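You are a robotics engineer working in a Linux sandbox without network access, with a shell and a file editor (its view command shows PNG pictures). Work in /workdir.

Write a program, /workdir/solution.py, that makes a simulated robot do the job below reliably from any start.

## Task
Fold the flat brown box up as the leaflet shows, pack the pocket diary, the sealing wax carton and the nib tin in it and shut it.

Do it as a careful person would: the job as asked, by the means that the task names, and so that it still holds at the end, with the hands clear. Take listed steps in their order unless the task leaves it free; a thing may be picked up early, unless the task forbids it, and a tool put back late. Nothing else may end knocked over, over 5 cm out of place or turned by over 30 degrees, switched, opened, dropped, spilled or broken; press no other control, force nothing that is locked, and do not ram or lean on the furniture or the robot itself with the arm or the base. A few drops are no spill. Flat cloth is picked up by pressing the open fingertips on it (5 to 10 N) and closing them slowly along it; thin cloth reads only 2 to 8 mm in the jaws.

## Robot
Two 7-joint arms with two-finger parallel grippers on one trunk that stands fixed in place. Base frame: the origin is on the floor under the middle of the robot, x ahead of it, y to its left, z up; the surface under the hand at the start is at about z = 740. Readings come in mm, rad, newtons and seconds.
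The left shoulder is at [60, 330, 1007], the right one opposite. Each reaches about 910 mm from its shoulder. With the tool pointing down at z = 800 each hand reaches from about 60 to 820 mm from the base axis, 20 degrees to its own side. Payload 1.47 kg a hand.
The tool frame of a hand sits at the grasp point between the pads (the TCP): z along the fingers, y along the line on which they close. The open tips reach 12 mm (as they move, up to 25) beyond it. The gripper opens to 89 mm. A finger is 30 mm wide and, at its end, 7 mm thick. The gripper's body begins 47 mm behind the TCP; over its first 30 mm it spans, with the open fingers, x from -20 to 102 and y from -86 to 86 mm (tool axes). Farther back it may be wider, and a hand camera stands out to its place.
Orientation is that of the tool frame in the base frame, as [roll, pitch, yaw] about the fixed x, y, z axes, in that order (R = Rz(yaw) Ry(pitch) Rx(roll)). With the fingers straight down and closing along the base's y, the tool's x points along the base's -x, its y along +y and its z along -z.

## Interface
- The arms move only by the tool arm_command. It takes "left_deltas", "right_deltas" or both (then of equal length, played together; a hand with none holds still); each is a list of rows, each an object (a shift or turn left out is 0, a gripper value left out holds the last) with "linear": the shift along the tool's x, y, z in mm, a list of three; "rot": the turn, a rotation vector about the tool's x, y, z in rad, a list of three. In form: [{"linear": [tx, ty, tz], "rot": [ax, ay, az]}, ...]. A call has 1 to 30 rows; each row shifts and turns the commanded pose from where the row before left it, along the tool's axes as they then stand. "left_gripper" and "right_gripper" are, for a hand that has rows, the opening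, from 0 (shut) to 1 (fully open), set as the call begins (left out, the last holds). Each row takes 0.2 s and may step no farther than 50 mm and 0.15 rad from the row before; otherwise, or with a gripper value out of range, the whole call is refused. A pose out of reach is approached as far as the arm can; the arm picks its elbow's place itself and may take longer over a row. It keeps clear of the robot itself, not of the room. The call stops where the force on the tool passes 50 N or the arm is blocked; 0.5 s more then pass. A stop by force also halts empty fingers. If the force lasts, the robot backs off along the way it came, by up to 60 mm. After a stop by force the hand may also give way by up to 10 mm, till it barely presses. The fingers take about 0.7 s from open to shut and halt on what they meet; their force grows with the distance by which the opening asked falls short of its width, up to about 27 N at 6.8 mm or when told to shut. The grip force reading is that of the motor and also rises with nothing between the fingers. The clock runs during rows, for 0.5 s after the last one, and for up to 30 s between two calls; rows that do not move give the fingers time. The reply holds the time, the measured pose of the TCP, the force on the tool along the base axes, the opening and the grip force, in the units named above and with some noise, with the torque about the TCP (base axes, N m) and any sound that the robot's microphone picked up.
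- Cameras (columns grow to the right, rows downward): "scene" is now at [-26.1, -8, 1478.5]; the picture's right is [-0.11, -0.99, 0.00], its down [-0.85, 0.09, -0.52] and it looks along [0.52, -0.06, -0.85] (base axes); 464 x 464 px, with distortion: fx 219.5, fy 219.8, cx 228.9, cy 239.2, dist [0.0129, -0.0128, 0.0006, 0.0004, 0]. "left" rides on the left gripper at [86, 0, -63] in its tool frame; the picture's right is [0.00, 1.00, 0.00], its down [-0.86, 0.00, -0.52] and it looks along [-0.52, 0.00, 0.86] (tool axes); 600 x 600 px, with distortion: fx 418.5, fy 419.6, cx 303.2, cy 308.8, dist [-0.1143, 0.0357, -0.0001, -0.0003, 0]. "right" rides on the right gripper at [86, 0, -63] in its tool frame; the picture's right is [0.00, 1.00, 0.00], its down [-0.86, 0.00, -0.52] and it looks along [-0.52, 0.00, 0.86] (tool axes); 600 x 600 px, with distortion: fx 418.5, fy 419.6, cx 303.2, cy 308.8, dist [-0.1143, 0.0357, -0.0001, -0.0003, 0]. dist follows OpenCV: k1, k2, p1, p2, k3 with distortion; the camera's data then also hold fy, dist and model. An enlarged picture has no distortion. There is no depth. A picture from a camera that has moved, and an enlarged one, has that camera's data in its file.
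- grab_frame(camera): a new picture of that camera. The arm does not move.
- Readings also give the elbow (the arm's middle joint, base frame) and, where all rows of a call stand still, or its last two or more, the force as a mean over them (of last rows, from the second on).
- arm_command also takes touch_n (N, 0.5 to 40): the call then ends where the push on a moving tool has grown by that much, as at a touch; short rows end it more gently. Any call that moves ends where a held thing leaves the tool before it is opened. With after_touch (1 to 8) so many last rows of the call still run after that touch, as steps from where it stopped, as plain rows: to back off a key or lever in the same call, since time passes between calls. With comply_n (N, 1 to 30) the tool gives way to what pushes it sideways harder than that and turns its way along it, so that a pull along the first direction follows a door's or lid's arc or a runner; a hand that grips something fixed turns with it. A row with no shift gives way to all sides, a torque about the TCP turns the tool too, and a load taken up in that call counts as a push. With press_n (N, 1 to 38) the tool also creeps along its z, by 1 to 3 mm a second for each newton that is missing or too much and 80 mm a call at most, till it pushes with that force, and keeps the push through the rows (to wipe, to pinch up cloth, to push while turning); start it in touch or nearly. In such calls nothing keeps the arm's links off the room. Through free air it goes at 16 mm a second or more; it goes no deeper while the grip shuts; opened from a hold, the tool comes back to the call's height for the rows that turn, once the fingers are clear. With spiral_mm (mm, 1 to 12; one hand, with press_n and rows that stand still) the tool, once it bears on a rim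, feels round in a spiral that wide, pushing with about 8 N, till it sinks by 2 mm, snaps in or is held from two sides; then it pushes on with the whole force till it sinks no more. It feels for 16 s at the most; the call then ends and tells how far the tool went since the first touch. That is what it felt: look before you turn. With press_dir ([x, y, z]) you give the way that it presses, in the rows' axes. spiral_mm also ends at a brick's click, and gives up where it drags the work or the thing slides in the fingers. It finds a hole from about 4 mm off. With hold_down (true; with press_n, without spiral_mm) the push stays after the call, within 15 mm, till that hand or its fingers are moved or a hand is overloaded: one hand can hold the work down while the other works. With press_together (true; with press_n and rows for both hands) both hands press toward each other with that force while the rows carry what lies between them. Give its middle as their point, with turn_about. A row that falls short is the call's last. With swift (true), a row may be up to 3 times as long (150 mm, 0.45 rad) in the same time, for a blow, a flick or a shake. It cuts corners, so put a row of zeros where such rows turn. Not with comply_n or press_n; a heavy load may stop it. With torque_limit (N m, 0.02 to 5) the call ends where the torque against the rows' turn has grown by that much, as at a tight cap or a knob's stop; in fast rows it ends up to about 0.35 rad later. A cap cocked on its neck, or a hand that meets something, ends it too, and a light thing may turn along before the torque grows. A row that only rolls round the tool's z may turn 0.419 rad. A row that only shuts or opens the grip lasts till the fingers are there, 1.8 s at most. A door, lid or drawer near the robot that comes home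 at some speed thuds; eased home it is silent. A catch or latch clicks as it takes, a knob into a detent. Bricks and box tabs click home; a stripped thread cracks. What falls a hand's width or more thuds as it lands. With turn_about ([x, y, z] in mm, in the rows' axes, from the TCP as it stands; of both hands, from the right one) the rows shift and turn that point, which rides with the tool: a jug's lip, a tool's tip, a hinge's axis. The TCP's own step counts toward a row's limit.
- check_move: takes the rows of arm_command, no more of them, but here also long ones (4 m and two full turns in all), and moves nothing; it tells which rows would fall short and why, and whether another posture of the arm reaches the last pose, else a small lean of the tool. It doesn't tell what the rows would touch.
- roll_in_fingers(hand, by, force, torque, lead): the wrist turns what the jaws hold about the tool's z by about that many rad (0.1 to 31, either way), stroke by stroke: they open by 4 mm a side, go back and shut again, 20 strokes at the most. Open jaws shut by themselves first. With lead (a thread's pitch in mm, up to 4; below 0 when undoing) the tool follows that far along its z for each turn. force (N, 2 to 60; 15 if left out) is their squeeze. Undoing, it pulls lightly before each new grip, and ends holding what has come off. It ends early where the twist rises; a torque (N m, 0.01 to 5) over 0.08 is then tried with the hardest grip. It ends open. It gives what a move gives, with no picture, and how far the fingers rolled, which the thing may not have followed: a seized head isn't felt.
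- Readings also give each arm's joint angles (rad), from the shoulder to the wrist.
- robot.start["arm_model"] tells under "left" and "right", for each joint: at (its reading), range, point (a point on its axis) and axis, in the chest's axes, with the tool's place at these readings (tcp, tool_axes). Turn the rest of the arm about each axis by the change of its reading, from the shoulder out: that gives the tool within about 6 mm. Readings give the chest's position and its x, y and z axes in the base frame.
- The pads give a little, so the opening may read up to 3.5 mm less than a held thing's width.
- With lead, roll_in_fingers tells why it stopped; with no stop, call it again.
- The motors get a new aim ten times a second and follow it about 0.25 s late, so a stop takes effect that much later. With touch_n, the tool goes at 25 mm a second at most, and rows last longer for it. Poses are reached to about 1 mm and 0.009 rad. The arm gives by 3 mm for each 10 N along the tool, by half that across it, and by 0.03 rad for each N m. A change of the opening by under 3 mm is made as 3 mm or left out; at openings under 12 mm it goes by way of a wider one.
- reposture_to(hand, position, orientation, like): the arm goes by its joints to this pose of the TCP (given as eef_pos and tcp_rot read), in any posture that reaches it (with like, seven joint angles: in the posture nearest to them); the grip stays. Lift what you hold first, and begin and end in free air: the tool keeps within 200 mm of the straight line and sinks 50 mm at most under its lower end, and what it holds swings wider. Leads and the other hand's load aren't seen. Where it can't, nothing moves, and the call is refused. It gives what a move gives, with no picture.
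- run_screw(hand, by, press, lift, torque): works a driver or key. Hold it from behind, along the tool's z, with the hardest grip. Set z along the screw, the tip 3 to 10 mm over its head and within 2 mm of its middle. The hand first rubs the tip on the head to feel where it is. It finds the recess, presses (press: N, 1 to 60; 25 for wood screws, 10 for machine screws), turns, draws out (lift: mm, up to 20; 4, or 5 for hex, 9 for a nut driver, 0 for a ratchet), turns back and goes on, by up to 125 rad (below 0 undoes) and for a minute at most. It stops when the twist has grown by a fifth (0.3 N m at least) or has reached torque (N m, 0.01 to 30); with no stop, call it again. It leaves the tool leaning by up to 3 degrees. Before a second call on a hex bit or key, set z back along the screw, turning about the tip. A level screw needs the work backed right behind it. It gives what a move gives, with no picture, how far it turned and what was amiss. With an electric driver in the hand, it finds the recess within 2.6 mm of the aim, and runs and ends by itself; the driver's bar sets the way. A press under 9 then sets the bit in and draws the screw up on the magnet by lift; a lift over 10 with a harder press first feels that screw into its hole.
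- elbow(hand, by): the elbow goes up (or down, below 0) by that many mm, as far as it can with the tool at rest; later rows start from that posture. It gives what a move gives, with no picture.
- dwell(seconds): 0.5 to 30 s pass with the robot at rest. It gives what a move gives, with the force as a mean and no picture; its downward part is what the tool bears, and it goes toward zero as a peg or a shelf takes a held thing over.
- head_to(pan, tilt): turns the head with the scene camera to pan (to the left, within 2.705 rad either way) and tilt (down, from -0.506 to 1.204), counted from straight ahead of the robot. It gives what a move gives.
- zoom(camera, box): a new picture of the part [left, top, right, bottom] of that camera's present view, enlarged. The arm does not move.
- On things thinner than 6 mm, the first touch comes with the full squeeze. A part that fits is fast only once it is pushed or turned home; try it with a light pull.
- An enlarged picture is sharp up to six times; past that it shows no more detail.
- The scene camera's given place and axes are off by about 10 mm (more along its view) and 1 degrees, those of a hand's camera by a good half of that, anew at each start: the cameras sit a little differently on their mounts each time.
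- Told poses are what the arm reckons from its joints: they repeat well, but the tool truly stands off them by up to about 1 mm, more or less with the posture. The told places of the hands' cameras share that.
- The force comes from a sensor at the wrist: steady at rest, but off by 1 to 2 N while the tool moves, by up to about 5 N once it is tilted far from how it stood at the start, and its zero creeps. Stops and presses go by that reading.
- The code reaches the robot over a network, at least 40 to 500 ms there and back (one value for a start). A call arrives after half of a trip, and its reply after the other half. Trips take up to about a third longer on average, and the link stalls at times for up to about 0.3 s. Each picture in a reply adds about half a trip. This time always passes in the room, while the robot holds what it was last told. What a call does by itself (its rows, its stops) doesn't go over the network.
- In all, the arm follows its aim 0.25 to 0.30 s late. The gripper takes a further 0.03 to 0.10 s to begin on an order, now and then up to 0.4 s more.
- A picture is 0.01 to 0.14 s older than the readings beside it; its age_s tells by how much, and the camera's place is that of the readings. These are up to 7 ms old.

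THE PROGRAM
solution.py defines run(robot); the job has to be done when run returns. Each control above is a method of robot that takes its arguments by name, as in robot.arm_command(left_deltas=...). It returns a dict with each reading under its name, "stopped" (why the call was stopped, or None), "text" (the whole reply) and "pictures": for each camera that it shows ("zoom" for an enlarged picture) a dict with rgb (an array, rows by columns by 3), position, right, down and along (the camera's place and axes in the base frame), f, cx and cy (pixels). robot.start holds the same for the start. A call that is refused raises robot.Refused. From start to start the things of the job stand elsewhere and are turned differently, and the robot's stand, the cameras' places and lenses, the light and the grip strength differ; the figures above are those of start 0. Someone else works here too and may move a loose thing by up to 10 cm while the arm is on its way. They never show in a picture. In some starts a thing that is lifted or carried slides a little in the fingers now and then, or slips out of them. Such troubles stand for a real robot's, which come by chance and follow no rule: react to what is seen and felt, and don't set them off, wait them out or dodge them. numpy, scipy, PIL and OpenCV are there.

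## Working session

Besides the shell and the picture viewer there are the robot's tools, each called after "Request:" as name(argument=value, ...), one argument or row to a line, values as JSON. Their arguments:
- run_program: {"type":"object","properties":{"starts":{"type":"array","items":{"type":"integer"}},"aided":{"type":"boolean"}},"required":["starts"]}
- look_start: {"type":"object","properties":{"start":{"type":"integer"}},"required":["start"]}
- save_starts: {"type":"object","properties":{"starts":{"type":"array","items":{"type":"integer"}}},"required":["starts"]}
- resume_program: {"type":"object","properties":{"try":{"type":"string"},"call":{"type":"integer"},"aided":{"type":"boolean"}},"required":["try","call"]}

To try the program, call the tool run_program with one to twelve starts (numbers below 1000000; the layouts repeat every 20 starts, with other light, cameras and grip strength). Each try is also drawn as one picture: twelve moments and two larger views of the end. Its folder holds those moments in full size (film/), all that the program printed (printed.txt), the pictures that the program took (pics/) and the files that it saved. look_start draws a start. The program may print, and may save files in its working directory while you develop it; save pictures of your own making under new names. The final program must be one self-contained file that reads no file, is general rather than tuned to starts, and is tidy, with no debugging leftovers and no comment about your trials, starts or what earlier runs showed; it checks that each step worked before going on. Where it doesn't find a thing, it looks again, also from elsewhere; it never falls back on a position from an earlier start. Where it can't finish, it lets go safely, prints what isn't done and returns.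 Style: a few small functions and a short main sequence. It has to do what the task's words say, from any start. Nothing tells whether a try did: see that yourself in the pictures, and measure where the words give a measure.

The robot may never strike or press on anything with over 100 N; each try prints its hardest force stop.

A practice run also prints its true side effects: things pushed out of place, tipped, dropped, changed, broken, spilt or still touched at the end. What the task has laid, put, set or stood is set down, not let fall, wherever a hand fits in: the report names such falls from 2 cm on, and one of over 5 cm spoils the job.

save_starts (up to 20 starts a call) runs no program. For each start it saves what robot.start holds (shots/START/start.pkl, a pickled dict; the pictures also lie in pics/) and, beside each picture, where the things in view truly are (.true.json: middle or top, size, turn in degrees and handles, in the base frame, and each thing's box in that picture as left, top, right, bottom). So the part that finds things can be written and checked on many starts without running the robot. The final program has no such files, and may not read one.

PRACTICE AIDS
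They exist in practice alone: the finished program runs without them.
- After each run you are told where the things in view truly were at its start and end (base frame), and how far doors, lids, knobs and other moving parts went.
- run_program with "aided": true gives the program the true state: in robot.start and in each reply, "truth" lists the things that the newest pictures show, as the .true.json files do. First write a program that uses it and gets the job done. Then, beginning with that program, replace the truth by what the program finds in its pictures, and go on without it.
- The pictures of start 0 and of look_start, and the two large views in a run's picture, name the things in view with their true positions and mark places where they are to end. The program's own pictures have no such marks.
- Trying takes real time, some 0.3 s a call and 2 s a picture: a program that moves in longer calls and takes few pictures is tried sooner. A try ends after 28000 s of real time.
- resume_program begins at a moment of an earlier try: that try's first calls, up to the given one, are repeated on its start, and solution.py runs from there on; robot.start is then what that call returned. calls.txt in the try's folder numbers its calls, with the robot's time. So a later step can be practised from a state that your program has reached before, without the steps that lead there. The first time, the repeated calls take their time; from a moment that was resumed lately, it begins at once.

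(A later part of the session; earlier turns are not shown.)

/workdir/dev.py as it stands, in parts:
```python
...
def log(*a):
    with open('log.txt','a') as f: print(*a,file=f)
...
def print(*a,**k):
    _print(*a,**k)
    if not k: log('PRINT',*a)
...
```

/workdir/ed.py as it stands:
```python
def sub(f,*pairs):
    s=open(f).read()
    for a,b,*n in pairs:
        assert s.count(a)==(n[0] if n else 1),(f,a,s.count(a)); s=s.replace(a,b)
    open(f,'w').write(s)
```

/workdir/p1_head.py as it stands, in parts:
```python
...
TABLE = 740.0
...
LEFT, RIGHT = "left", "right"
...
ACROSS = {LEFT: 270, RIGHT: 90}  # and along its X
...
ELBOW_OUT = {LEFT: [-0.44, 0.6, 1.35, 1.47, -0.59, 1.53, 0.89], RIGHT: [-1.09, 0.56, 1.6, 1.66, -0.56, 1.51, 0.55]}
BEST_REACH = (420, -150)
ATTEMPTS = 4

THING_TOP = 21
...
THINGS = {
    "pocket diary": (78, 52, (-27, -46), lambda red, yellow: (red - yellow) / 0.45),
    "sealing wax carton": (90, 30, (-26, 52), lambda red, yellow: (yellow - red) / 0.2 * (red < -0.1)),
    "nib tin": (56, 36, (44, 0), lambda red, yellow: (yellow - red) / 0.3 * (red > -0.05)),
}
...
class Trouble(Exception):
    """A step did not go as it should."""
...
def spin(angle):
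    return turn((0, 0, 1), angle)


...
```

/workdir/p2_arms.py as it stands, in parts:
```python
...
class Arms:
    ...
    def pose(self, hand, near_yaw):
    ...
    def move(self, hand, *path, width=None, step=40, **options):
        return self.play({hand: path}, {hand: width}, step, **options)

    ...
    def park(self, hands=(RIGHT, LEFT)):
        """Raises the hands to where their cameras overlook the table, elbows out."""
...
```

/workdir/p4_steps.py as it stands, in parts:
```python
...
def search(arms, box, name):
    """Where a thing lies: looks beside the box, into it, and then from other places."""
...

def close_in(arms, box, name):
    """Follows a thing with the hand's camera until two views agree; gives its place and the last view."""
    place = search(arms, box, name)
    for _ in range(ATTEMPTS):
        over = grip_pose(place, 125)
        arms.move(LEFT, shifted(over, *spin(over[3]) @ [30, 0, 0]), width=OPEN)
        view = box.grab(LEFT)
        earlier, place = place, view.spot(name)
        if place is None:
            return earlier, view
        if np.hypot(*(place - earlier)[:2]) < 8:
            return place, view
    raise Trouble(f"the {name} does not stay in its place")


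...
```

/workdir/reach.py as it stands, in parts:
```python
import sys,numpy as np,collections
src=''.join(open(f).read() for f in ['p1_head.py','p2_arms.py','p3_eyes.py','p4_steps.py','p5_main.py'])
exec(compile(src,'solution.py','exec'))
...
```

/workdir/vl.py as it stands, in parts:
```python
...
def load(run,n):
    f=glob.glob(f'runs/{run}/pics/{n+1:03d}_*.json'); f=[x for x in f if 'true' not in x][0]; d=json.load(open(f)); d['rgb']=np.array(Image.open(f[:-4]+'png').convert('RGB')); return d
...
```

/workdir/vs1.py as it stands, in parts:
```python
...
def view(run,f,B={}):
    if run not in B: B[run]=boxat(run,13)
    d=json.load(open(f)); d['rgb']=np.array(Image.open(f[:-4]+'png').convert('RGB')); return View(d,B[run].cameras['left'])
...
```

Request:
resume_program(
  try="048_start74",
  call=417,
  aided=true,
)

```text
start 74: the program ran to its end; ended at 736 s after 53 calls; force stops 0; side effects: none; picture: runs/050_start74/film.png
truly, at the start (base frame, mm): flat brown box middle [449.0, -158.0, 742.0], turned 149.0 degrees; pocket diary middle [268.0, 315.0, 752.0], turned 90.0 degrees; flat brown box inside top [448.0, -159.0, 743.0], turned 149.0 degrees; sealing wax carton middle [343.0, 315.0, 752.0], turned 90.0 degrees; nib tin middle [412.0, 315.0, 752.0], turned 90.0 degrees; order tray middle [340.0, 315.0, 745.0], turned 90.0 degrees; leaflet middle [724.0, -78.0, 873.0], turned -87.0 degrees; flat brown box front wall middle [510.0, -56.0, 742.0], turned to -0.0 degrees (shut 90.0, open 0.0); flat brown box wall top middle [522.0, -35.0, 742.0], turned to 0.0 degrees (shut 90.0, open 0.0); green cloth middle [673.0, 350.0, 761.0], its own corners [[708.0, 266.0, 763.0], [581.0, 306.0, 743.0], [641.0, 326.0,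 783.0], [766.0, 337.0, 741.0]], 30% lying open; flat brown box inner wall middle [535.0, -13.0, 741.0], turned to 0.0 degrees (shut 90.0, open 0.0); flat brown box left front ear middle [608.0, -112.0, 742.0], turned to -0.0 degrees (shut 90.0, open 0.0); flat brown box right front ear middle [413.0, 4.0, 742.0], turned to -0.0 degrees (shut 90.0, open 0.0); flat brown box left side middle [546.0, -215.0, 742.0], turned to -0.0 degrees (shut 90.0, open 0.0); flat brown box right side middle [352.0, -100.0, 742.0], turned to -0.0 degrees (shut 90.0, open 0.0); flat brown box back wall middle [389.0, -259.0, 742.0], turned to 0.0 degrees (shut 90.0, open 0.0)
truly, at the end (base frame, mm): flat brown box middle [396.0, -153.0, 741.0], turned -180.0 degrees; pocket diary middle [280.0, 343.0, 752.0], turned 91.0 degrees; flat brown box inside top [396.0, -155.0, 743.0], turned -180.0 degrees; sealing wax carton middle [343.0, 315.0, 752.0], turned 90.0 degrees; nib tin middle [412.0, 315.0, 752.0], turned 90.0 degrees; flat brown box left lid wing middle [484.0, -362.0, 822.0], turned to 92.5 degrees (shut 90.0, open 0.0); flat brown box left back ear middle [464.0, -246.0, 763.0], turned to 89.1 degrees (shut 90.0, open 0.0); flat brown box lid flap middle [398.0, -449.0, 866.0], turned to 59.9 degrees (shut 90.0, open 0.0); leaflet middle [724.0, -78.0, 873.0], turned -87.0 degrees; flat brown box lid middle [398.0, -368.0, 806.0], turned to -1.2 degrees (shut 90.0, open 0.0); flat brown box left side middle [487.0, -152.0, 763.0], turned to 89.9 degrees (shut 90.0, open 0.0); flat brown box wall top middle [395.0, -59.0, 785.0], turned to 89.0 degrees (shut 90.0, open 0.0); flat brown box front wall middle [395.0, -56.0, 763.0], turned to 89.3 degrees (shut 90.0, open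 0.0); flat brown box inner wall middle [395.0, -63.0, 764.0], turned to 90.1 degrees (shut 90.0, open 0.0); flat brown box back wall middle [397.0, -268.0, 752.0], turned to 29.3 degrees (shut 90.0, open 0.0); flat brown box right lid wing middle [311.0, -363.0, 822.0], turned to 90.8 degrees (shut 90.0, open 0.0)
truly, parts that move: flat brown box front wall turns from 90 (shut) to 0 (open) degrees: -0 at the start, -0 to 91.5 on the way, 89.3 at the end; flat brown box wall top turns from 90 (shut) to 0 (open) degrees: 0 at the start, 0 to 97.4 on the way, 89 at the end; flat brown box inner wall turns from 90 (shut) to 0 (open) degrees: 0 at the start, 0 to 107.5 on the way, 90.1 at the end; flat brown box left front ear turns from 90 (shut) to 0 (open) degrees: -0 at the start, -18 to 157.9 on the way, 89.5 at the end; flat brown box right front ear turns from 90 (shut) to 0 (open) degrees: -0 at the start, -6.8 to 157.5 on the way, 89.5 at the end; flat brown box left side turns from 90 (shut) to 0 (open) degrees: -0 at the start, -0 to 142.3 on the way, 89.9 at the end; flat brown box right side turns from 90 (shut) to 0 (open) degrees: -0 at the start, -0 to 137.6 on the way, 90.2 at the end; flat brown box back wall turns from 90 (shut) to 0 (open) degrees: 0 at the start, -2.3 to 84.4 on the way, 29.3 at the end
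Letting go and looking again: the pocket diary has been moved
Letting go and looking again: an arm does not get where it should
Letting go and looking again: an arm does not get where it should
Letting go and looking again: an arm does not get where it should
Stopped: 4 attempts failed. Not done: pack the pocket diary; pack the sealing wax carton; pack the nib tin.
```

```bash
cd /workdir && grep "PRINT\|off c\|err.*z7\|put_in:911" runs/050_start74/log.txt | cut -c1-150
```

```text
  spot c420 pocket diary [ -24.7   -7.7 1479.9] [266. 320.  90.] err[-2.  5.  0.] z752
  spot c422 pocket diary [266.5 203.7 952.1] [270.6 316.   90. ] err[2.6 1.  0. ] z752
  spot c422 sealing wax carton [266.5 203.7 952.1] [347. 316.  90.] err[4. 1. 0.] z752
  spot c422 nib tin [266.5 203.7 952.1] [416. 315.  90.] err[4. 0. 0.] z752
  off c425 pocket diary -36.0 true -27.0 (70, 78, 52, np.float64(17.423076923076906))
PRINT Letting go and looking again: the pocket diary has been moved
  spot c434 pocket diary [ -24.7   -7.7 1479.9] [278.5 349.7  91.6] err[-1.5  6.7  0.6] z752
  spot c436 pocket diary [281.5 233.5 953.2] [282. 344.  90.] err[ 2.  1. -1.] z752
  spot c436 sealing wax carton [281.5 233.5 953.2] [346. 315.  90.] err[3. 0. 0.] z752
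  spot c436 nib tin [281.5 233.5 953.2] [416. 315.  90.] err[4. 0. 0.] z752
PRINT Letting go and looking again: an arm does not get where it should
  spot c446 pocket diary [ -24.7   -7.7 1479.9] [278. 349.  90.] err[-2.  6. -1.] z752
  spot c448 pocket diary [278.6 232.1 952.1] [282.6 343.   90. ] err[ 2.6  0.  -1. ] z752
  spot c448 sealing wax carton [278.6 232.1 952.1] [346.2 315.2  89. ] err[ 3.2  0.2 -1. ] z752
  spot c448 nib tin [278.6 232.1 952.1] [415. 314.  90.] err[ 3. -1.  0.] z752
PRINT Letting go and looking again: an arm does not get where it should
  spot c458 pocket diary [ -24.7   -7.6 1479.9] [278. 349.  90.] err[-2.  6. -1.] z752
  spot c460 pocket diary [277.3 231.1 952.3] [282.2 344.   90. ] err[ 2.2  1.  -1. ] z752
  spot c460 sealing wax carton [277.3 231.1 952.3] [346. 315.  90.] err[3. 0. 0.] z752
  spot c460 nib tin [277.3 231.1 952.3] [416. 314.  90.] err[ 4. -1.  0.] z752
PRINT Letting go and looking again: an arm does not get where it should
PRINT Stopped: 4 attempts failed. Not done: pack the pocket diary; pack the sealing wax carton; pack the nib tin.
```

```bash
cd /workdir && sed -n 1,34p runs/050_start74/log.txt | grep -v spot | cut -c1-250; python3 - <<'EOF'
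import json,glob,numpy as np
for s in range(20):
    f=glob.glob(f'shots/{s}/pics/*scene.true.json')
    if not f: continue
    T=json.load(open(f[0])); T=T if isinstance(T,list) else T['things']
    print(s,[(t['name'][:3],t['centre'][:2],t['yaw'],round(np.hypot(t['centre'][0]-60,t['centre'][1]-330))) for t in T if t['name'] in('pocket diary','nib tin')])
EOF
```

```text
STEP 13 pack('pocket diary',) c418
  pack:920 R[ 162.9 -270.4  290.5]F[ 0.6 -0.5  0.5]w0.0
  close_in:844 L[-123.9  443.3  124.6]F[-0.2 -0.5 -0.1]w88.8
  pick_up:887 L[-119.5  468.9   67. ]F[-0.  -0.2 -0.2]w69.9
  pick_up:888 L[-119.2  469.2    6.6]F[-0.2 -0.3 -0.4]w69.9
  off c425 pocket diary -36.0 true -27.0 (70, 78, 52, np.float64(17.423076923076906))
PRINT Letting go and looking again: the pocket diary has been moved
  let_go:194 L[-119.1  469.1  136.6]F[-0.2 -0.3 -0.3]w69.9
  park:198 R[ 162.9 -270.6  290.1]F[ 0.4 -0.6  0.2]w0.0 L[-119.3  469.   139.7]F[-0.1 -0.3 -0.4]w69.9
  park:200 R[ 164.3 -110.3  290.3]F[ 0.2 -0.7  0.5]w0.0 L[147.8 209.6 279. ]F[-0.  -0.1 -0.4]w0.0
  repose left [-2.187, -0.293, 2.611, 1.492, 0.141, 1.4, 0.421] -> [-0.426, 0.562, 1.292, 1.477, -0.538, 1.506, 0.859] None
LOOK c432 t686 [ 394.9 -151.     0.5] err[-1.1  2.   0.5] | F:89 T:89 I:90 B:29 Fl:60 Wn:91 Wf:92 Sf:90 Eff:90 Ebf:89
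  pack:920 R[ 163.1 -270.2  290. ]F[ 0.3 -0.7  0.3]w0.0
  close_in:844 L[-111.   471.6  125.1]F[-0.  -0.6 -0.4]w88.8
  pick_up:887 L[-107.6  495.9   66.5]F[ 0.1 -0.2 -0.3]w69.9
  pick_up:888 L[-107.4  496.1   56.6]F[ 0.1 -0.3 -0.4]w69.9
PRINT Letting go and looking again: an arm does not get where it should
  let_go:194 L[-108.2  495.8  187.9]F[-0.  -0.4 -0.4]w69.9
  park:198 R[ 162.9 -270.4  289.9]F[ 0.5 -0.9  0.2]w0.0 L[-108.2  495.7  187.5]F[-0.1 -0.3 -0.4]w69.9
  park:200 R[ 163.9 -110.7  290.4]F[ 0.4 -0.9  0.2]w0.0 L[147.1 210.2 279.6]F[-0.2 -0.4 -0.5]w0.0
LOOK c444 t702 [ 394.9 -151.     0.5] err[-1.1  2.   0.5] | F:89 T:89 I:90 B:29 Fl:60 Wn:91 Wf:92 Sf:90 Ebf:89
  pack:920 R[ 163.7 -270.3  290.1]F[ 0.5 -0.6  0.6]w0.0
  close_in:844 L[-112.1  471.1  124.4]F[-0.1 -0.4 -0.5]w88.8
0 [('poc', [463.0, 251.0], -21.0, 411), ('nib', [411.0, 117.0], -21.0, 411)]
1 [('poc', [539.0, 317.0], -10.0, 479), ('nib', [513.0, 175.0], -10.0, 479)]
2 [('poc', [644.0, 119.0], -116.0, 621), ('nib', [514.0, 182.0], -116.0, 478)]
3 [('poc', [501.0, 263.0], 14.0, 446), ('nib', [537.0, 124.0], 14.0, 520)]
4 [('poc', [428.0, 164.0], 158.0, 404), ('nib', [482.0, 298.0], 158.0, 423)]
5 [('poc', [370.0, 107.0], -179.0, 382), ('nib', [368.0, 251.0], -179.0, 318)]
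6 [('poc', [363.0, 265.0], 140.0, 310), ('nib', [455.0, 376.0], 140.0, 398)]
7 [('poc', [421.0, 94.0], 164.0, 431), ('nib', [462.0, 232.0], 164.0, 414)]
8 [('poc', [439.0, 224.0], -106.0, 394), ('nib', [301.0, 263.0], -106.0, 250)]
9 [('poc', [351.0, 161.0], 152.0, 337), ('nib', [419.0, 287.0], 152.0, 362)]
10 [('poc', [615.0, 181.0], -88.0, 575), ('nib', [471.0, 176.0], -88.0, 439)]
11 [('poc', [428.0, 184.0], -142.0, 396), ('nib', [339.0, 297.0], -142.0, 281)]
12 [('poc', [447.0, 205.0], 144.0, 407), ('nib', [532.0, 321.0], 144.0, 472)]
13 [('poc', [480.0, 200.0], -41.0, 440), ('nib', [385.0, 91.0], -41.0, 403)]
14 [('poc', [268.0, 315.0], 90.0, 209), ('nib', [412.0, 315.0], 90.0, 352)]
15 [('poc', [492.0, 244.0], -17.0, 440), ('nib', [451.0, 106.0], -17.0, 451)]
16 [('poc', [371.0, 321.0], 39.0, 311), ('nib', [461.0, 209.0], 39.0, 419)]
17 [('poc', [405.0, 226.0], 72.0, 360), ('nib', [541.0, 181.0], 72.0, 504)]
18 [('poc', [515.0, 133.0], 140.0, 496), ('nib', [608.0, 243.0], 140.0, 555)]
19 [('poc', [342.0, 218.0], 92.0, 303), ('nib', [486.0, 222.0], 92.0, 439)]
```

```bash
cd /workdir && cat > x.py <<'EOF'
def before(arms,box):
    from types import SimpleNamespace
    def show(tag):
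        log('   ',tag,arms.last['left_joint angles'],arms.last['left_elbow'],arms.last['left_eef_pos'],[l for l in arms.last['text'].split('\n') if l.strip() and not l.startswith(('left_','right_','chest','head','t:'))])
    for x,y,yaw in((282,344,270),(245,344,270),(245,330,360),(245,280,270)):
        log('TRY',x,y,yaw)
        try:
            arms.move(LEFT,np.array([x,y-30,TABLE+125,yaw,0,0.]),width=70); show('over')
            arms.move(LEFT,np.array([x,y,TABLE+67,yaw,0,0.])); show('low')
            r=arms.robot.check_move(left_deltas=[{'linear':[0,0,20]}]*3); log(r['text'])
            arms.move(LEFT,np.array([x,y,TABLE+26,yaw,0,0.]),step=5); show('down')
        except Trouble as t: show('TROUBLE')
        for by in (-60,-60):
            try:
                arms.last=arms.robot.elbow(hand=LEFT,by=by); show(f'elbow {by}')
                r=arms.robot.check_move(left_deltas=[{'linear':[0,0,arms.pose(LEFT,yaw)[2]-TABLE-7]}]); log(r['text'])
            except arms.robot.Refused as e: log('refused',e)
        arms.aim[LEFT]=arms.pose(LEFT,yaw); arms.park([LEFT])
    raise Trouble('end')
EOF
./mk 15 048_start74 13 x.py
```

```text
{"step": 13, "call": 417, "sta
```

Request:
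resume_program(
  try="048_start74",
  call=417,
)

```text
start 74: the program ran to its end; ended at 724 s after 46 calls; force stops 0; side effects: none; picture: runs/051_start74/film.png
truly, at the start (base frame, mm): flat brown box middle [449.0, -158.0, 742.0], turned 149.0 degrees; pocket diary middle [268.0, 315.0, 752.0], turned 90.0 degrees; flat brown box inside top [448.0, -159.0, 743.0], turned 149.0 degrees; sealing wax carton middle [343.0, 315.0, 752.0], turned 90.0 degrees; nib tin middle [412.0, 315.0, 752.0], turned 90.0 degrees; order tray middle [340.0, 315.0, 745.0], turned 90.0 degrees; leaflet middle [724.0, -78.0, 873.0], turned -87.0 degrees; flat brown box front wall middle [510.0, -56.0, 742.0], turned to -0.0 degrees (shut 90.0, open 0.0); flat brown box wall top middle [522.0, -35.0, 742.0], turned to 0.0 degrees (shut 90.0, open 0.0); green cloth middle [673.0, 350.0, 761.0], its own corners [[708.0, 266.0, 763.0], [581.0, 306.0, 743.0], [641.0, 326.0, 783.0], [766.0, 337.0, 741.0]], 30% lying open; flat brown box inner wall middle [535.0, -13.0, 741.0], turned to 0.0 degrees (shut 90.0, open 0.0); flat brown box left front ear middle [608.0, -112.0, 742.0], turned to -0.0 degrees (shut 90.0, open 0.0); flat brown box right front ear middle [413.0, 4.0, 742.0], turned to -0.0 degrees (shut 90.0, open 0.0); flat brown box left side middle [546.0, -215.0, 742.0], turned to -0.0 degrees (shut 90.0, open 0.0); flat brown box right side middle [352.0, -100.0, 742.0], turned to -0.0 degrees (shut 90.0, open 0.0); flat brown box back wall middle [389.0, -259.0, 742.0], turned to 0.0 degrees (shut 90.0, open 0.0)
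truly, at the end (base frame, mm): flat brown box middle [396.0, -153.0, 741.0], turned -180.0 degrees; pocket diary middle [280.0, 343.0, 752.0], turned 91.0 degrees; flat brown box inside top [396.0, -155.0, 743.0], turned -180.0 degrees; sealing wax carton middle [343.0, 315.0, 752.0], turned 90.0 degrees; nib tin middle [412.0, 315.0, 752.0], turned 90.0 degrees; flat brown box left lid wing middle [484.0, -362.0, 822.0], turned to 92.5 degrees (shut 90.0, open 0.0); flat brown box left back ear middle [464.0, -246.0, 763.0], turned to 89.1 degrees (shut 90.0, open 0.0); flat brown box lid flap middle [398.0, -449.0, 866.0], turned to 59.9 degrees (shut 90.0, open 0.0); flat brown box lid middle [398.0, -368.0, 806.0], turned to -1.2 degrees (shut 90.0, open 0.0); leaflet middle [724.0, -78.0, 873.0], turned -87.0 degrees; flat brown box left side middle [487.0, -152.0, 763.0], turned to 89.9 degrees (shut 90.0, open 0.0); flat brown box wall top middle [395.0, -59.0, 785.0], turned to 89.0 degrees (shut 90.0, open 0.0); flat brown box front wall middle [395.0, -56.0, 763.0], turned to 89.3 degrees (shut 90.0, open 0.0); flat brown box inner wall middle [395.0, -63.0, 764.0], turned to 90.1 degrees (shut 90.0, open 0.0); flat brown box back wall middle [397.0, -268.0, 752.0], turned to 29.3 degrees (shut 90.0, open 0.0); flat brown box right lid wing middle [311.0, -363.0, 822.0], turned to 90.8 degrees (shut 90.0, open 0.0)
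truly, parts that move: flat brown box front wall turns from 90 (shut) to 0 (open) degrees: -0 at the start, -0 to 89.3 on the way, 89.3 at the end; flat brown box wall top turns from 90 (shut) to 0 (open) degrees: 0 at the start, 0 to 89 on the way, 89 at the end; flat brown box inner wall turns from 90 (shut) to 0 (open) degrees: 0 at the start, 0 to 90.1 on the way, 90.1 at the end; flat brown box left front ear turns from 90 (shut) to 0 (open) degrees: -0 at the start, -0 to -0 on the way, -0 at the end; flat brown box right front ear turns from 90 (shut) to 0 (open) degrees: -0 at the start, -0 to -0 on the way, -0 at the end; flat brown box left side turns from 90 (shut) to 0 (open) degrees: -0 at the start, -0 to 89.9 on the way, 89.9 at the end; flat brown box right side turns from 90 (shut) to 0 (open) degrees: -0 at the start, -0 to -0 on the way, -0 at the end; flat brown box back wall turns from 90 (shut) to 0 (open) degrees: 0 at the start, 0 to 29.3 on the way, 29.3 at the end
Stopped: end. Not done: pack the pocket diary; pack the sealing wax carton; pack the nib tin.
```

```bash
cd /workdir && grep -v "before:\|park:" runs/051_start74/log.txt | cut -c1-420
```

```text
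TRY 282 344 270
    over [-1.998, 1.438, 2.213, 2.861, -0.923, 1.606, -0.654] [-19.9, 607.8, 1077.0] [282.7, 314.1, 890.2] ["left joints allow a turn about the tool's z of: [1.396, -4.363]"]
    low [-2.105, 1.583, 1.941, 2.937, -1.211, 1.656, -0.726] [-47.0, 606.9, 1022.0] [282.6, 345.0, 832.1] ["left joints allow a turn about the tool's z of: [2.443, -0.175]"]
left hand would fall short: row 1, 2, 3 (row 1: the arm would meet the robot's body; short by 20.0 mm and 0.0 rad; another posture of the arm reaches the last pose)
    down [-1.972, 2.025, 1.833, 2.932, -1.419, 2.07, -0.637] [1.0, 597.9, 891.0] [283.4, 344.5, 817.9] ["left hand out of reach, approached as far as the arm can: row 4 (row 4: the arm would meet the robot's body; short by 4.0 mm and 0.0 rad)", "left joints allow a turn about the tool's z of: [2.269, -0.175]"]
    elbow -60 [-1.967, 2.056, 1.833, 2.932, -1.428, 2.098, -0.634] [4.1, 595.0, 882.2] [283.3, 344.6, 818.0] ['left hand out of reach, approached as far as the arm can: row 1']
left hand would fall short: row 1 (row 1: the arm would meet the robot's body; short by 47.0 mm and 0.0 rad; another posture of the arm reaches the last pose)
    elbow -60 [-1.967, 2.056, 1.833, 2.932, -1.428, 2.098, -0.634] [3.9, 595.0, 882.8] [283.3, 344.7, 818.0] ['left hand out of reach, approached as far as the arm can: row 1']
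left hand would fall short: row 1 (row 1: the arm would meet the robot's body; short by 47.0 mm and 0.0 rad; another posture of the arm reaches the last pose)
TRY 245 344 270
    over [-1.922, 1.759, 2.255, 2.936, -0.934, 1.88, -0.527] [-3.0, 620.2, 985.0] [245.0, 314.0, 888.8] ["left joints allow a turn about the tool's z of: [1.047, -4.363]"]
    low [-2.904, 1.058, 2.712, 3.142, -0.426, 1.058, -1.34] [-160.2, 406.2, 1192.9] [245.0, 340.3, 839.2] ["left hand out of reach, approached as far as the arm can: row 2 (row 2: the arm would meet the robot's body; short by 10.0 mm and 0.0 rad)", "left joints allow a turn about the tool's z of: [0.0, -4.538]"]
left hand would fall short: row 1, 2, 3 (row 1: the arm would meet the robot's body; short by 20.0 mm and 0.0 rad; another posture of the arm reaches the last pose)
    TROUBLE [-2.904, 1.061, 2.714, 3.142, -0.428, 1.058, -1.339] [-161.0, 406.0, 1192.1] [245.2, 340.3, 839.4] ["left hand out of reach, approached as far as the arm can: row 1 (row 1: the arm would meet the robot's body; short by 4.0 mm and 0.0 rad)", "left joints allow a turn about the tool's z of: [0.0, -4.538]"]
    elbow -60 [-2.904, 1.059, 2.714, 3.142, -0.428, 1.058, -1.339] [-161.0, 406.0, 1192.1] [245.2, 340.3, 839.4] ['left hand out of reach, approached as far as the arm can: row 1']
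left hand would fall short: row 1 (row 1: the arm would meet the robot's body; short by 68.0 mm and 0.0 rad; another posture of the arm reaches the last pose)
    elbow -60 [-2.904, 1.059, 2.714, 3.142, -0.428, 1.058, -1.339] [-161.0, 406.0, 1192.1] [245.2, 340.3, 839.4] ['left hand out of reach, approached as far as the arm can: row 1']
left hand would fall short: row 1 (row 1: the arm would meet the robot's body; short by 68.0 mm and 0.0 rad; another posture of the arm reaches the last pose)
  repose left [-2.136, -0.3, 2.545, 1.494, 0.168, 1.4, 0.401] -> [-0.426, 0.56, 1.288, 1.477, -0.532, 1.504, 0.855] None
TRY 245 330 360
    over [-2.176, 1.403, 2.396, 2.976, -0.74, 1.525, 0.855] [-72.0, 583.2, 1094.0] [245.4, 300.4, 888.9] ["left joints allow a turn about the tool's z of: [2.793, -2.793]"]
    low [-2.824, 1.059, 2.717, 3.14, -0.428, 1.059, 0.319] [-154.0, 422.7, 1191.9] [245.9, 326.0, 839.9] ["left hand out of reach, approached as far as the arm can: row 2 (row 2: the arm would meet the robot's body; short by 10.0 mm and 0.0 rad)", "left joints allow a turn about the tool's z of: [0.0, -2.967]"]
left hand would fall short: row 1, 2, 3 (row 1: the arm would meet the robot's body; short by 20.0 mm and 0.0 rad; another posture of the arm reaches the last pose)
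    TROUBLE [-2.824, 1.059, 2.716, 3.143, -0.431, 1.054, 0.321] [-154.0, 422.7, 1191.9] [245.8, 326.0, 838.9] ["left hand out of reach, approached as far as the arm can: row 1 (row 1: the arm would meet the robot's body; short by 4.0 mm and 0.0 rad)", "left joints allow a turn about the tool's z of: [0.0, -2.967]"]
    elbow -60 [-2.824, 1.059, 2.716, 3.143, -0.431, 1.054, 0.321] [-154.0, 422.7, 1191.9] [246.0, 325.9, 839.1] ['left hand out of reach, approached as far as the arm can: row 1']
left hand would fall short: row 1 (row 1: the arm would meet the robot's body; short by 68.0 mm and 0.0 rad; another posture of the arm reaches the last pose)
    elbow -60 [-2.824, 1.059, 2.716, 3.143, -0.431, 1.054, 0.321] [-154.0, 422.7, 1191.9] [245.9, 325.9, 839.0] ['left hand out of reach, approached as far as the arm can: row 1']
left hand would fall short: row 1 (row 1: the arm would meet the robot's body; short by 68.0 mm and 0.0 rad; another posture of the arm reaches the last pose)
  repose left [-2.122, -0.302, 2.527, 1.494, 0.175, 1.403, 0.398] -> [-0.422, 0.56, 1.286, 1.477, -0.536, 1.504, 0.862] None
TRY 245 280 270
    over [-1.772, 1.464, 2.285, 2.923, -0.853, 1.604, -0.368] [41.0, 620.0, 1073.2] [245.4, 251.2, 889.3] ["left joints allow a turn about the tool's z of: [1.571, -4.189]"]
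    low [-2.604, 0.967, 2.721, 3.138, -0.414, 0.97, -1.042] [-112.9, 458.1, 1213.0] [245.7, 280.8, 830.8] ["left joints allow a turn about the tool's z of: [0.0, -4.189]"]
left hand would fall short: row 1, 2, 3 (row 1: the arm would meet the robot's body; short by 18.0 mm and 0.0 rad; another posture of the arm reaches the last pose)
    down [-2.651, 0.911, 2.766, 3.161, -0.379, 0.89, -1.077] [-108.8, 442.1, 1225.0] [245.6, 281.0, 819.7] ["left hand out of reach, approached as far as the arm can: row 4 (row 4: the arm would meet the robot's body; short by 5.0 mm and 0.0 rad)", "left joints allow a turn about the tool's z of: [0.0, -4.189]"]
    elbow -60 [-2.651, 0.911, 2.766, 3.161, -0.379, 0.89, -1.077] [-108.8, 442.1, 1225.0] [245.7, 281.0, 819.8] ['left hand out of reach, approached as far as the arm can: row 1']
left hand would fall short: row 1 (row 1: the arm would meet the robot's body; short by 48.0 mm and 0.0 rad; another posture of the arm reaches the last pose)
    elbow -60 [-2.651, 0.911, 2.766, 3.161, -0.379, 0.89, -1.075] [-108.8, 442.1, 1225.0] [245.7, 281.0, 819.8] ['left hand out of reach, approached as far as the arm can: row 1']
left hand would fall short: row 1 (row 1: the arm would meet the robot's body; short by 48.0 mm and 0.0 rad; another posture of the arm reaches the last pose)
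  repose left [-2.166, -0.298, 2.58, 1.489, 0.159, 1.407, 0.412] -> [-0.424, 0.557, 1.286, 1.478, -0.534, 1.499, 0.859] None
PRINT Stopped: end. Not done: pack the pocket diary; pack the sealing wax carton; pack the nib tin.
```

```bash
cd /workdir && python3 - <<'EOF'
from ed import sub
sub('p1_head.py',('BEST_REACH = (420, -150)\n','BEST_REACH = (420, -150)\nLEFT_SHOULDER = np.array([60, 330])\n'))
sub('p4_steps.py',('''def close_in(arms, box, name):
    """Follows a thing with the hand's camera until two views agree; gives its place and the last view."""
    place = search(arms, box, name)
''','''def push_out(arms, name, place):
    """Pushes a thing that lies too near the left shoulder to where the hand can stand upright over it."""
    out = (place[:2] - LEFT_SHOULDER) / np.hypot(*(place[:2] - LEFT_SHOULDER))
    behind = abs(out @ spin(place[2])[:2, :2]) @ THINGS[name][:2] / 2 + 12
    finger = lambda middle, z: np.r_[middle - behind * out, TABLE + z, ACROSS[LEFT] + np.degrees(np.arcsin(out[1])), 28 * out]
    start, end = place[:2] - 14 * out, LEFT_SHOULDER + 275 * out
    arms.move(LEFT, finger(end, 150), finger(start, 60), width=0)
    arms.move(LEFT, finger(start, 16), finger(end, 16), step=6)
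    arms.move(LEFT, finger(end, 150))
    arms.park([LEFT])


def close_in(arms, box, name):
    """Follows a thing with the hand's camera until two views agree; gives its place and the last view."""
    place = search(arms, box, name)
    if np.hypot(*(place[:2] - LEFT_SHOULDER)) < 255:
        push_out(arms, name, place)
        place = search(arms, box, name)
'''))
EOF
./mk 15 048_start74 13
```

```text
{"step": 13, "call": 417, "sta
```

Request:
resume_program(
  try="048_start74",
  call=417,
  aided=true,
)

```text
start 74: the program ran to its end; ended at 799 s after 106 calls; force stops 0; side effects: none; picture: runs/052_start74/film.png
truly, at the start (base frame, mm): flat brown box middle [449.0, -158.0, 742.0], turned 149.0 degrees; pocket diary middle [268.0, 315.0, 752.0], turned 90.0 degrees; flat brown box inside top [448.0, -159.0, 743.0], turned 149.0 degrees; sealing wax carton middle [343.0, 315.0, 752.0], turned 90.0 degrees; nib tin middle [412.0, 315.0, 752.0], turned 90.0 degrees; order tray middle [340.0, 315.0, 745.0], turned 90.0 degrees; leaflet middle [724.0, -78.0, 873.0], turned -87.0 degrees; flat brown box front wall middle [510.0, -56.0, 742.0], turned to -0.0 degrees (shut 90.0, open 0.0); flat brown box wall top middle [522.0, -35.0, 742.0], turned to 0.0 degrees (shut 90.0, open 0.0); green cloth middle [673.0, 350.0, 761.0], its own corners [[708.0, 266.0, 763.0], [581.0, 306.0, 743.0], [641.0, 326.0, 783.0], [766.0, 337.0, 741.0]], 30% lying open; flat brown box inner wall middle [535.0, -13.0, 741.0], turned to 0.0 degrees (shut 90.0, open 0.0); flat brown box left front ear middle [608.0, -112.0, 742.0], turned to -0.0 degrees (shut 90.0, open 0.0); flat brown box right front ear middle [413.0, 4.0, 742.0], turned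 to -0.0 degrees (shut 90.0, open 0.0); flat brown box left side middle [546.0, -215.0, 742.0], turned to -0.0 degrees (shut 90.0, open 0.0); flat brown box right side middle [352.0, -100.0, 742.0], turned to -0.0 degrees (shut 90.0, open 0.0); flat brown box back wall middle [389.0, -259.0, 742.0], turned to 0.0 degrees (shut 90.0, open 0.0)
truly, at the end (base frame, mm): flat brown box middle [396.0, -153.0, 741.0], turned -180.0 degrees; pocket diary middle [370.0, -185.0, 751.0], turned 91.0 degrees; flat brown box inside top [396.0, -155.0, 743.0], turned -180.0 degrees; sealing wax carton middle [370.0, -100.0, 751.0], turned -180.0 degrees; nib tin middle [440.0, -154.0, 751.0], turned 91.0 degrees; flat brown box left lid wing middle [484.0, -362.0, 822.0], turned to 92.5 degrees (shut 90.0, open 0.0); flat brown box left back ear middle [464.0, -246.0, 763.0], turned to 89.1 degrees (shut 90.0, open 0.0); flat brown box lid flap middle [398.0, -449.0, 866.0], turned to 59.9 degrees (shut 90.0, open 0.0); flat brown box lid middle [398.0, -368.0, 806.0], turned to -1.2 degrees (shut 90.0, open 0.0); leaflet middle [724.0, -78.0, 873.0], turned -87.0 degrees; flat brown box left side middle [487.0, -152.0, 763.0], turned to 89.9 degrees (shut 90.0, open 0.0); flat brown box wall top middle [395.0, -59.0, 785.0], turned to 89.0 degrees (shut 90.0, open 0.0); flat brown box front wall middle [395.0, -56.0, 763.0], turned to 89.3 degrees (shut 90.0, open 0.0); flat brown box inner wall middle [395.0, -63.0, 764.0], turned to 90.1 degrees (shut 90.0, open 0.0); flat brown box back wall middle [397.0, -268.0, 752.0], turned to 29.3 degrees (shut 90.0, open 0.0); flat brown box right lid wing middle [311.0, -363.0, 822.0], turned to 90.8 degrees (shut 90.0, open 0.0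)
truly, parts that move: flat brown box front wall turns from 90 (shut) to 0 (open) degrees: -0 at the start, -0 to 89.3 on the way, 89.3 at the end; flat brown box wall top turns from 90 (shut) to 0 (open) degrees: 0 at the start, 0 to 89 on the way, 89 at the end; flat brown box inner wall turns from 90 (shut) to 0 (open) degrees: 0 at the start, 0 to 90.1 on the way, 90.1 at the end; flat brown box left front ear turns from 90 (shut) to 0 (open) degrees: -0 at the start, -0 to 89.5 on the way, 89.5 at the end; flat brown box right front ear turns from 90 (shut) to 0 (open) degrees: -0 at the start, -0 to -0 on the way, -0 at the end; flat brown box left side turns from 90 (shut) to 0 (open) degrees: -0 at the start, -0 to 89.9 on the way, 89.9 at the end; flat brown box right side turns from 90 (shut) to 0 (open) degrees: -0 at the start, -0 to 90.2 on the way, 90.2 at the end; flat brown box back wall turns from 90 (shut) to 0 (open) degrees: 0 at the start, 0 to 29.3 on the way, 29.3 at the end
The box is folded, packed and shut.
```

```bash
cd /workdir && grep "PRINT\|off c\|err.*z7\|push_out\|STEP" runs/052_start74/log.txt | cut -c1-170
```

```text
STEP 13 pack('pocket diary',) c418
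  spot c420 pocket diary [ -24.7   -7.7 1479.9] [267. 321.  90.] err[-1.  6.  0.] z752
  push_out:846 L[-176.3  476.7   60. ]F[-0.2 -0.7  0. ]w0.0
  push_out:847 L[-94.6 473.2  15.4]F[-0.8 -0.8  0.2]w0.0
  push_out:848 L[-94.2 471.8 149.8]F[-0.  -0.7 -0.5]w0.0
  spot c427 pocket diary [ -24.7   -7.6 1479.9] [338.6 351.6  96.5] err[ 0.6  6.6 -0.5] z752
  spot c429 pocket diary [350.4 235.2 953. ] [341.8 346.2  96.6] err[ 3.8  1.2 -0.4] z752
  spot c429 sealing wax carton [350.4 235.2 953. ] [386.5 317.8  92.6] err[ 3.5  0.8 -1.4] z752
  spot c429 nib tin [350.4 235.2 953. ] [420.1 315.2  94.4] err[4.1 0.2 0.4] z752
  off c432 pocket diary -12.0 true -3.9 (88, 52, 78, np.float64(9.819712271068227))
  off c439 pocket diary -10.0 true -2.1 (88, 52, 78, np.float64(9.819712271068227))
  spot c449 pocket diary [ -24.7   -7.7 1479.9] [ 369. -183.   90.] err[-1.  2. -1.] z751
STEP 14 pack('sealing wax carton',) c454
  spot c456 sealing wax carton [ -24.8   -7.7 1479.9] [382.8 323.2  93.8] err[-1.2  6.2 -0.2] z752
  spot c458 sealing wax carton [388.6 205.9 953.5] [385.6 318.6  93.8] err[ 1.6  1.6 -0.2] z752
  spot c458 nib tin [388.6 205.9 953.5] [419.5 316.   93.8] err[ 2.5 -0.  -0.2] z752
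  spot c460 nib tin [ -24.7   -7.7 1479.9] [417.3 321.   93.2] err[ 0.3  5.  -0.8] z752
  spot c462 nib tin [423.  203.1 953.4] [419.2 315.9  93.8] err[ 2.2 -0.1 -0.2] z752
  spot c462 sealing wax carton [423.  203.1 953.4] [385.2 318.6  94.3] err[1.2 1.6 0.3] z752
  off c465 nib tin 0.0 true -2.1 (74, 36, 56, np.float64(3.3414706723166887))
  off c472 nib tin 2.0 true 0.8 (74, 36, 56, np.float64(3.3414706723166887))
  spot c483 nib tin [ -24.7   -7.7 1479.9] [ 440. -153.   90.] err[ 0.  1. -1.] z751
  spot c484 sealing wax carton [ -24.7   -7.7 1479.9] [382.9 323.2  93.9] err[-0.1  6.2 -0.1] z752
  spot c486 sealing wax carton [389.9 206.4 952.6] [386.3 318.4  93.7] err[ 3.3  1.4 -0.3] z752
  off c489 sealing wax carton 4.0 true 1.2 (48, 90, 30, np.float64(353.6643537071613))
  off c496 sealing wax carton 3.0 true 0.3 (48, 90, 30, np.float64(353.6643537071613))
  spot c506 sealing wax carton [ -24.7   -7.7 1479.9] [368. -97.   0.] err[-2.  3.  0.] z751
STEP 15 pack('nib tin',) c511
  spot c516 nib tin [ -24.7   -7.7 1479.9] [ 440. -153.   90.] err[ 0.  1. -1.] z751
  spot c518 nib tin [ 441.1 -270.4  951.8] [ 443. -155.   90.] err[ 3. -1. -1.] z751
PRINT The box is folded, packed and shut.
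```

```bash
cd /workdir && ls && wc -l p*.py && cat mk mkfinal
```

```text
base.py
body.py
dev.py
ed.py
exp.py
free.py
free2.py
kin.py
mk
mkfinal
mkx.py
mock.py
mont.py
mx
old
p1_head.py
p2_arms.py
p3_eyes.py
p4_steps.py
p5_main.py
pics
reach.py
runs
shots
show_truth.py
showlook.py
solution.py
start0
steps.py
t1.py
t2.py
vl.py
vs1.py
vs2.py
vt.py
vt1.py
vt2.py
vt3.py
vt4.py
vt5.py
vt6.py
vt7.py
vt8.py
x.py
   78 p1_head.py
  137 p2_arms.py
  306 p3_eyes.py
  434 p4_steps.py
   93 p5_main.py
 1048 total
#!/bin/bash
# ./mk [LAST [RUN STEP [extra.py]]]
cd /workdir; cat p1_head.py p2_arms.py p3_eyes.py p4_steps.py p5_main.py dev.py $4 > solution.py; echo "LAST=${1:-99}" >> solution.py
if [ -n "$2" ]; then L=$(grep "\"step\": $3," runs/$2/states.txt | head -1); echo "RESUME=$L" >> solution.py; echo $L | cut -c1-30; else echo "RESUME=None" >> solution.py; fi
python3 -c "import solution"
#!/bin/bash
cd /workdir; cat p1_head.py p2_arms.py p3_eyes.py p4_steps.py p5_main.py > solution.py; python3 -c "import solution"; wc -l solution.py
```

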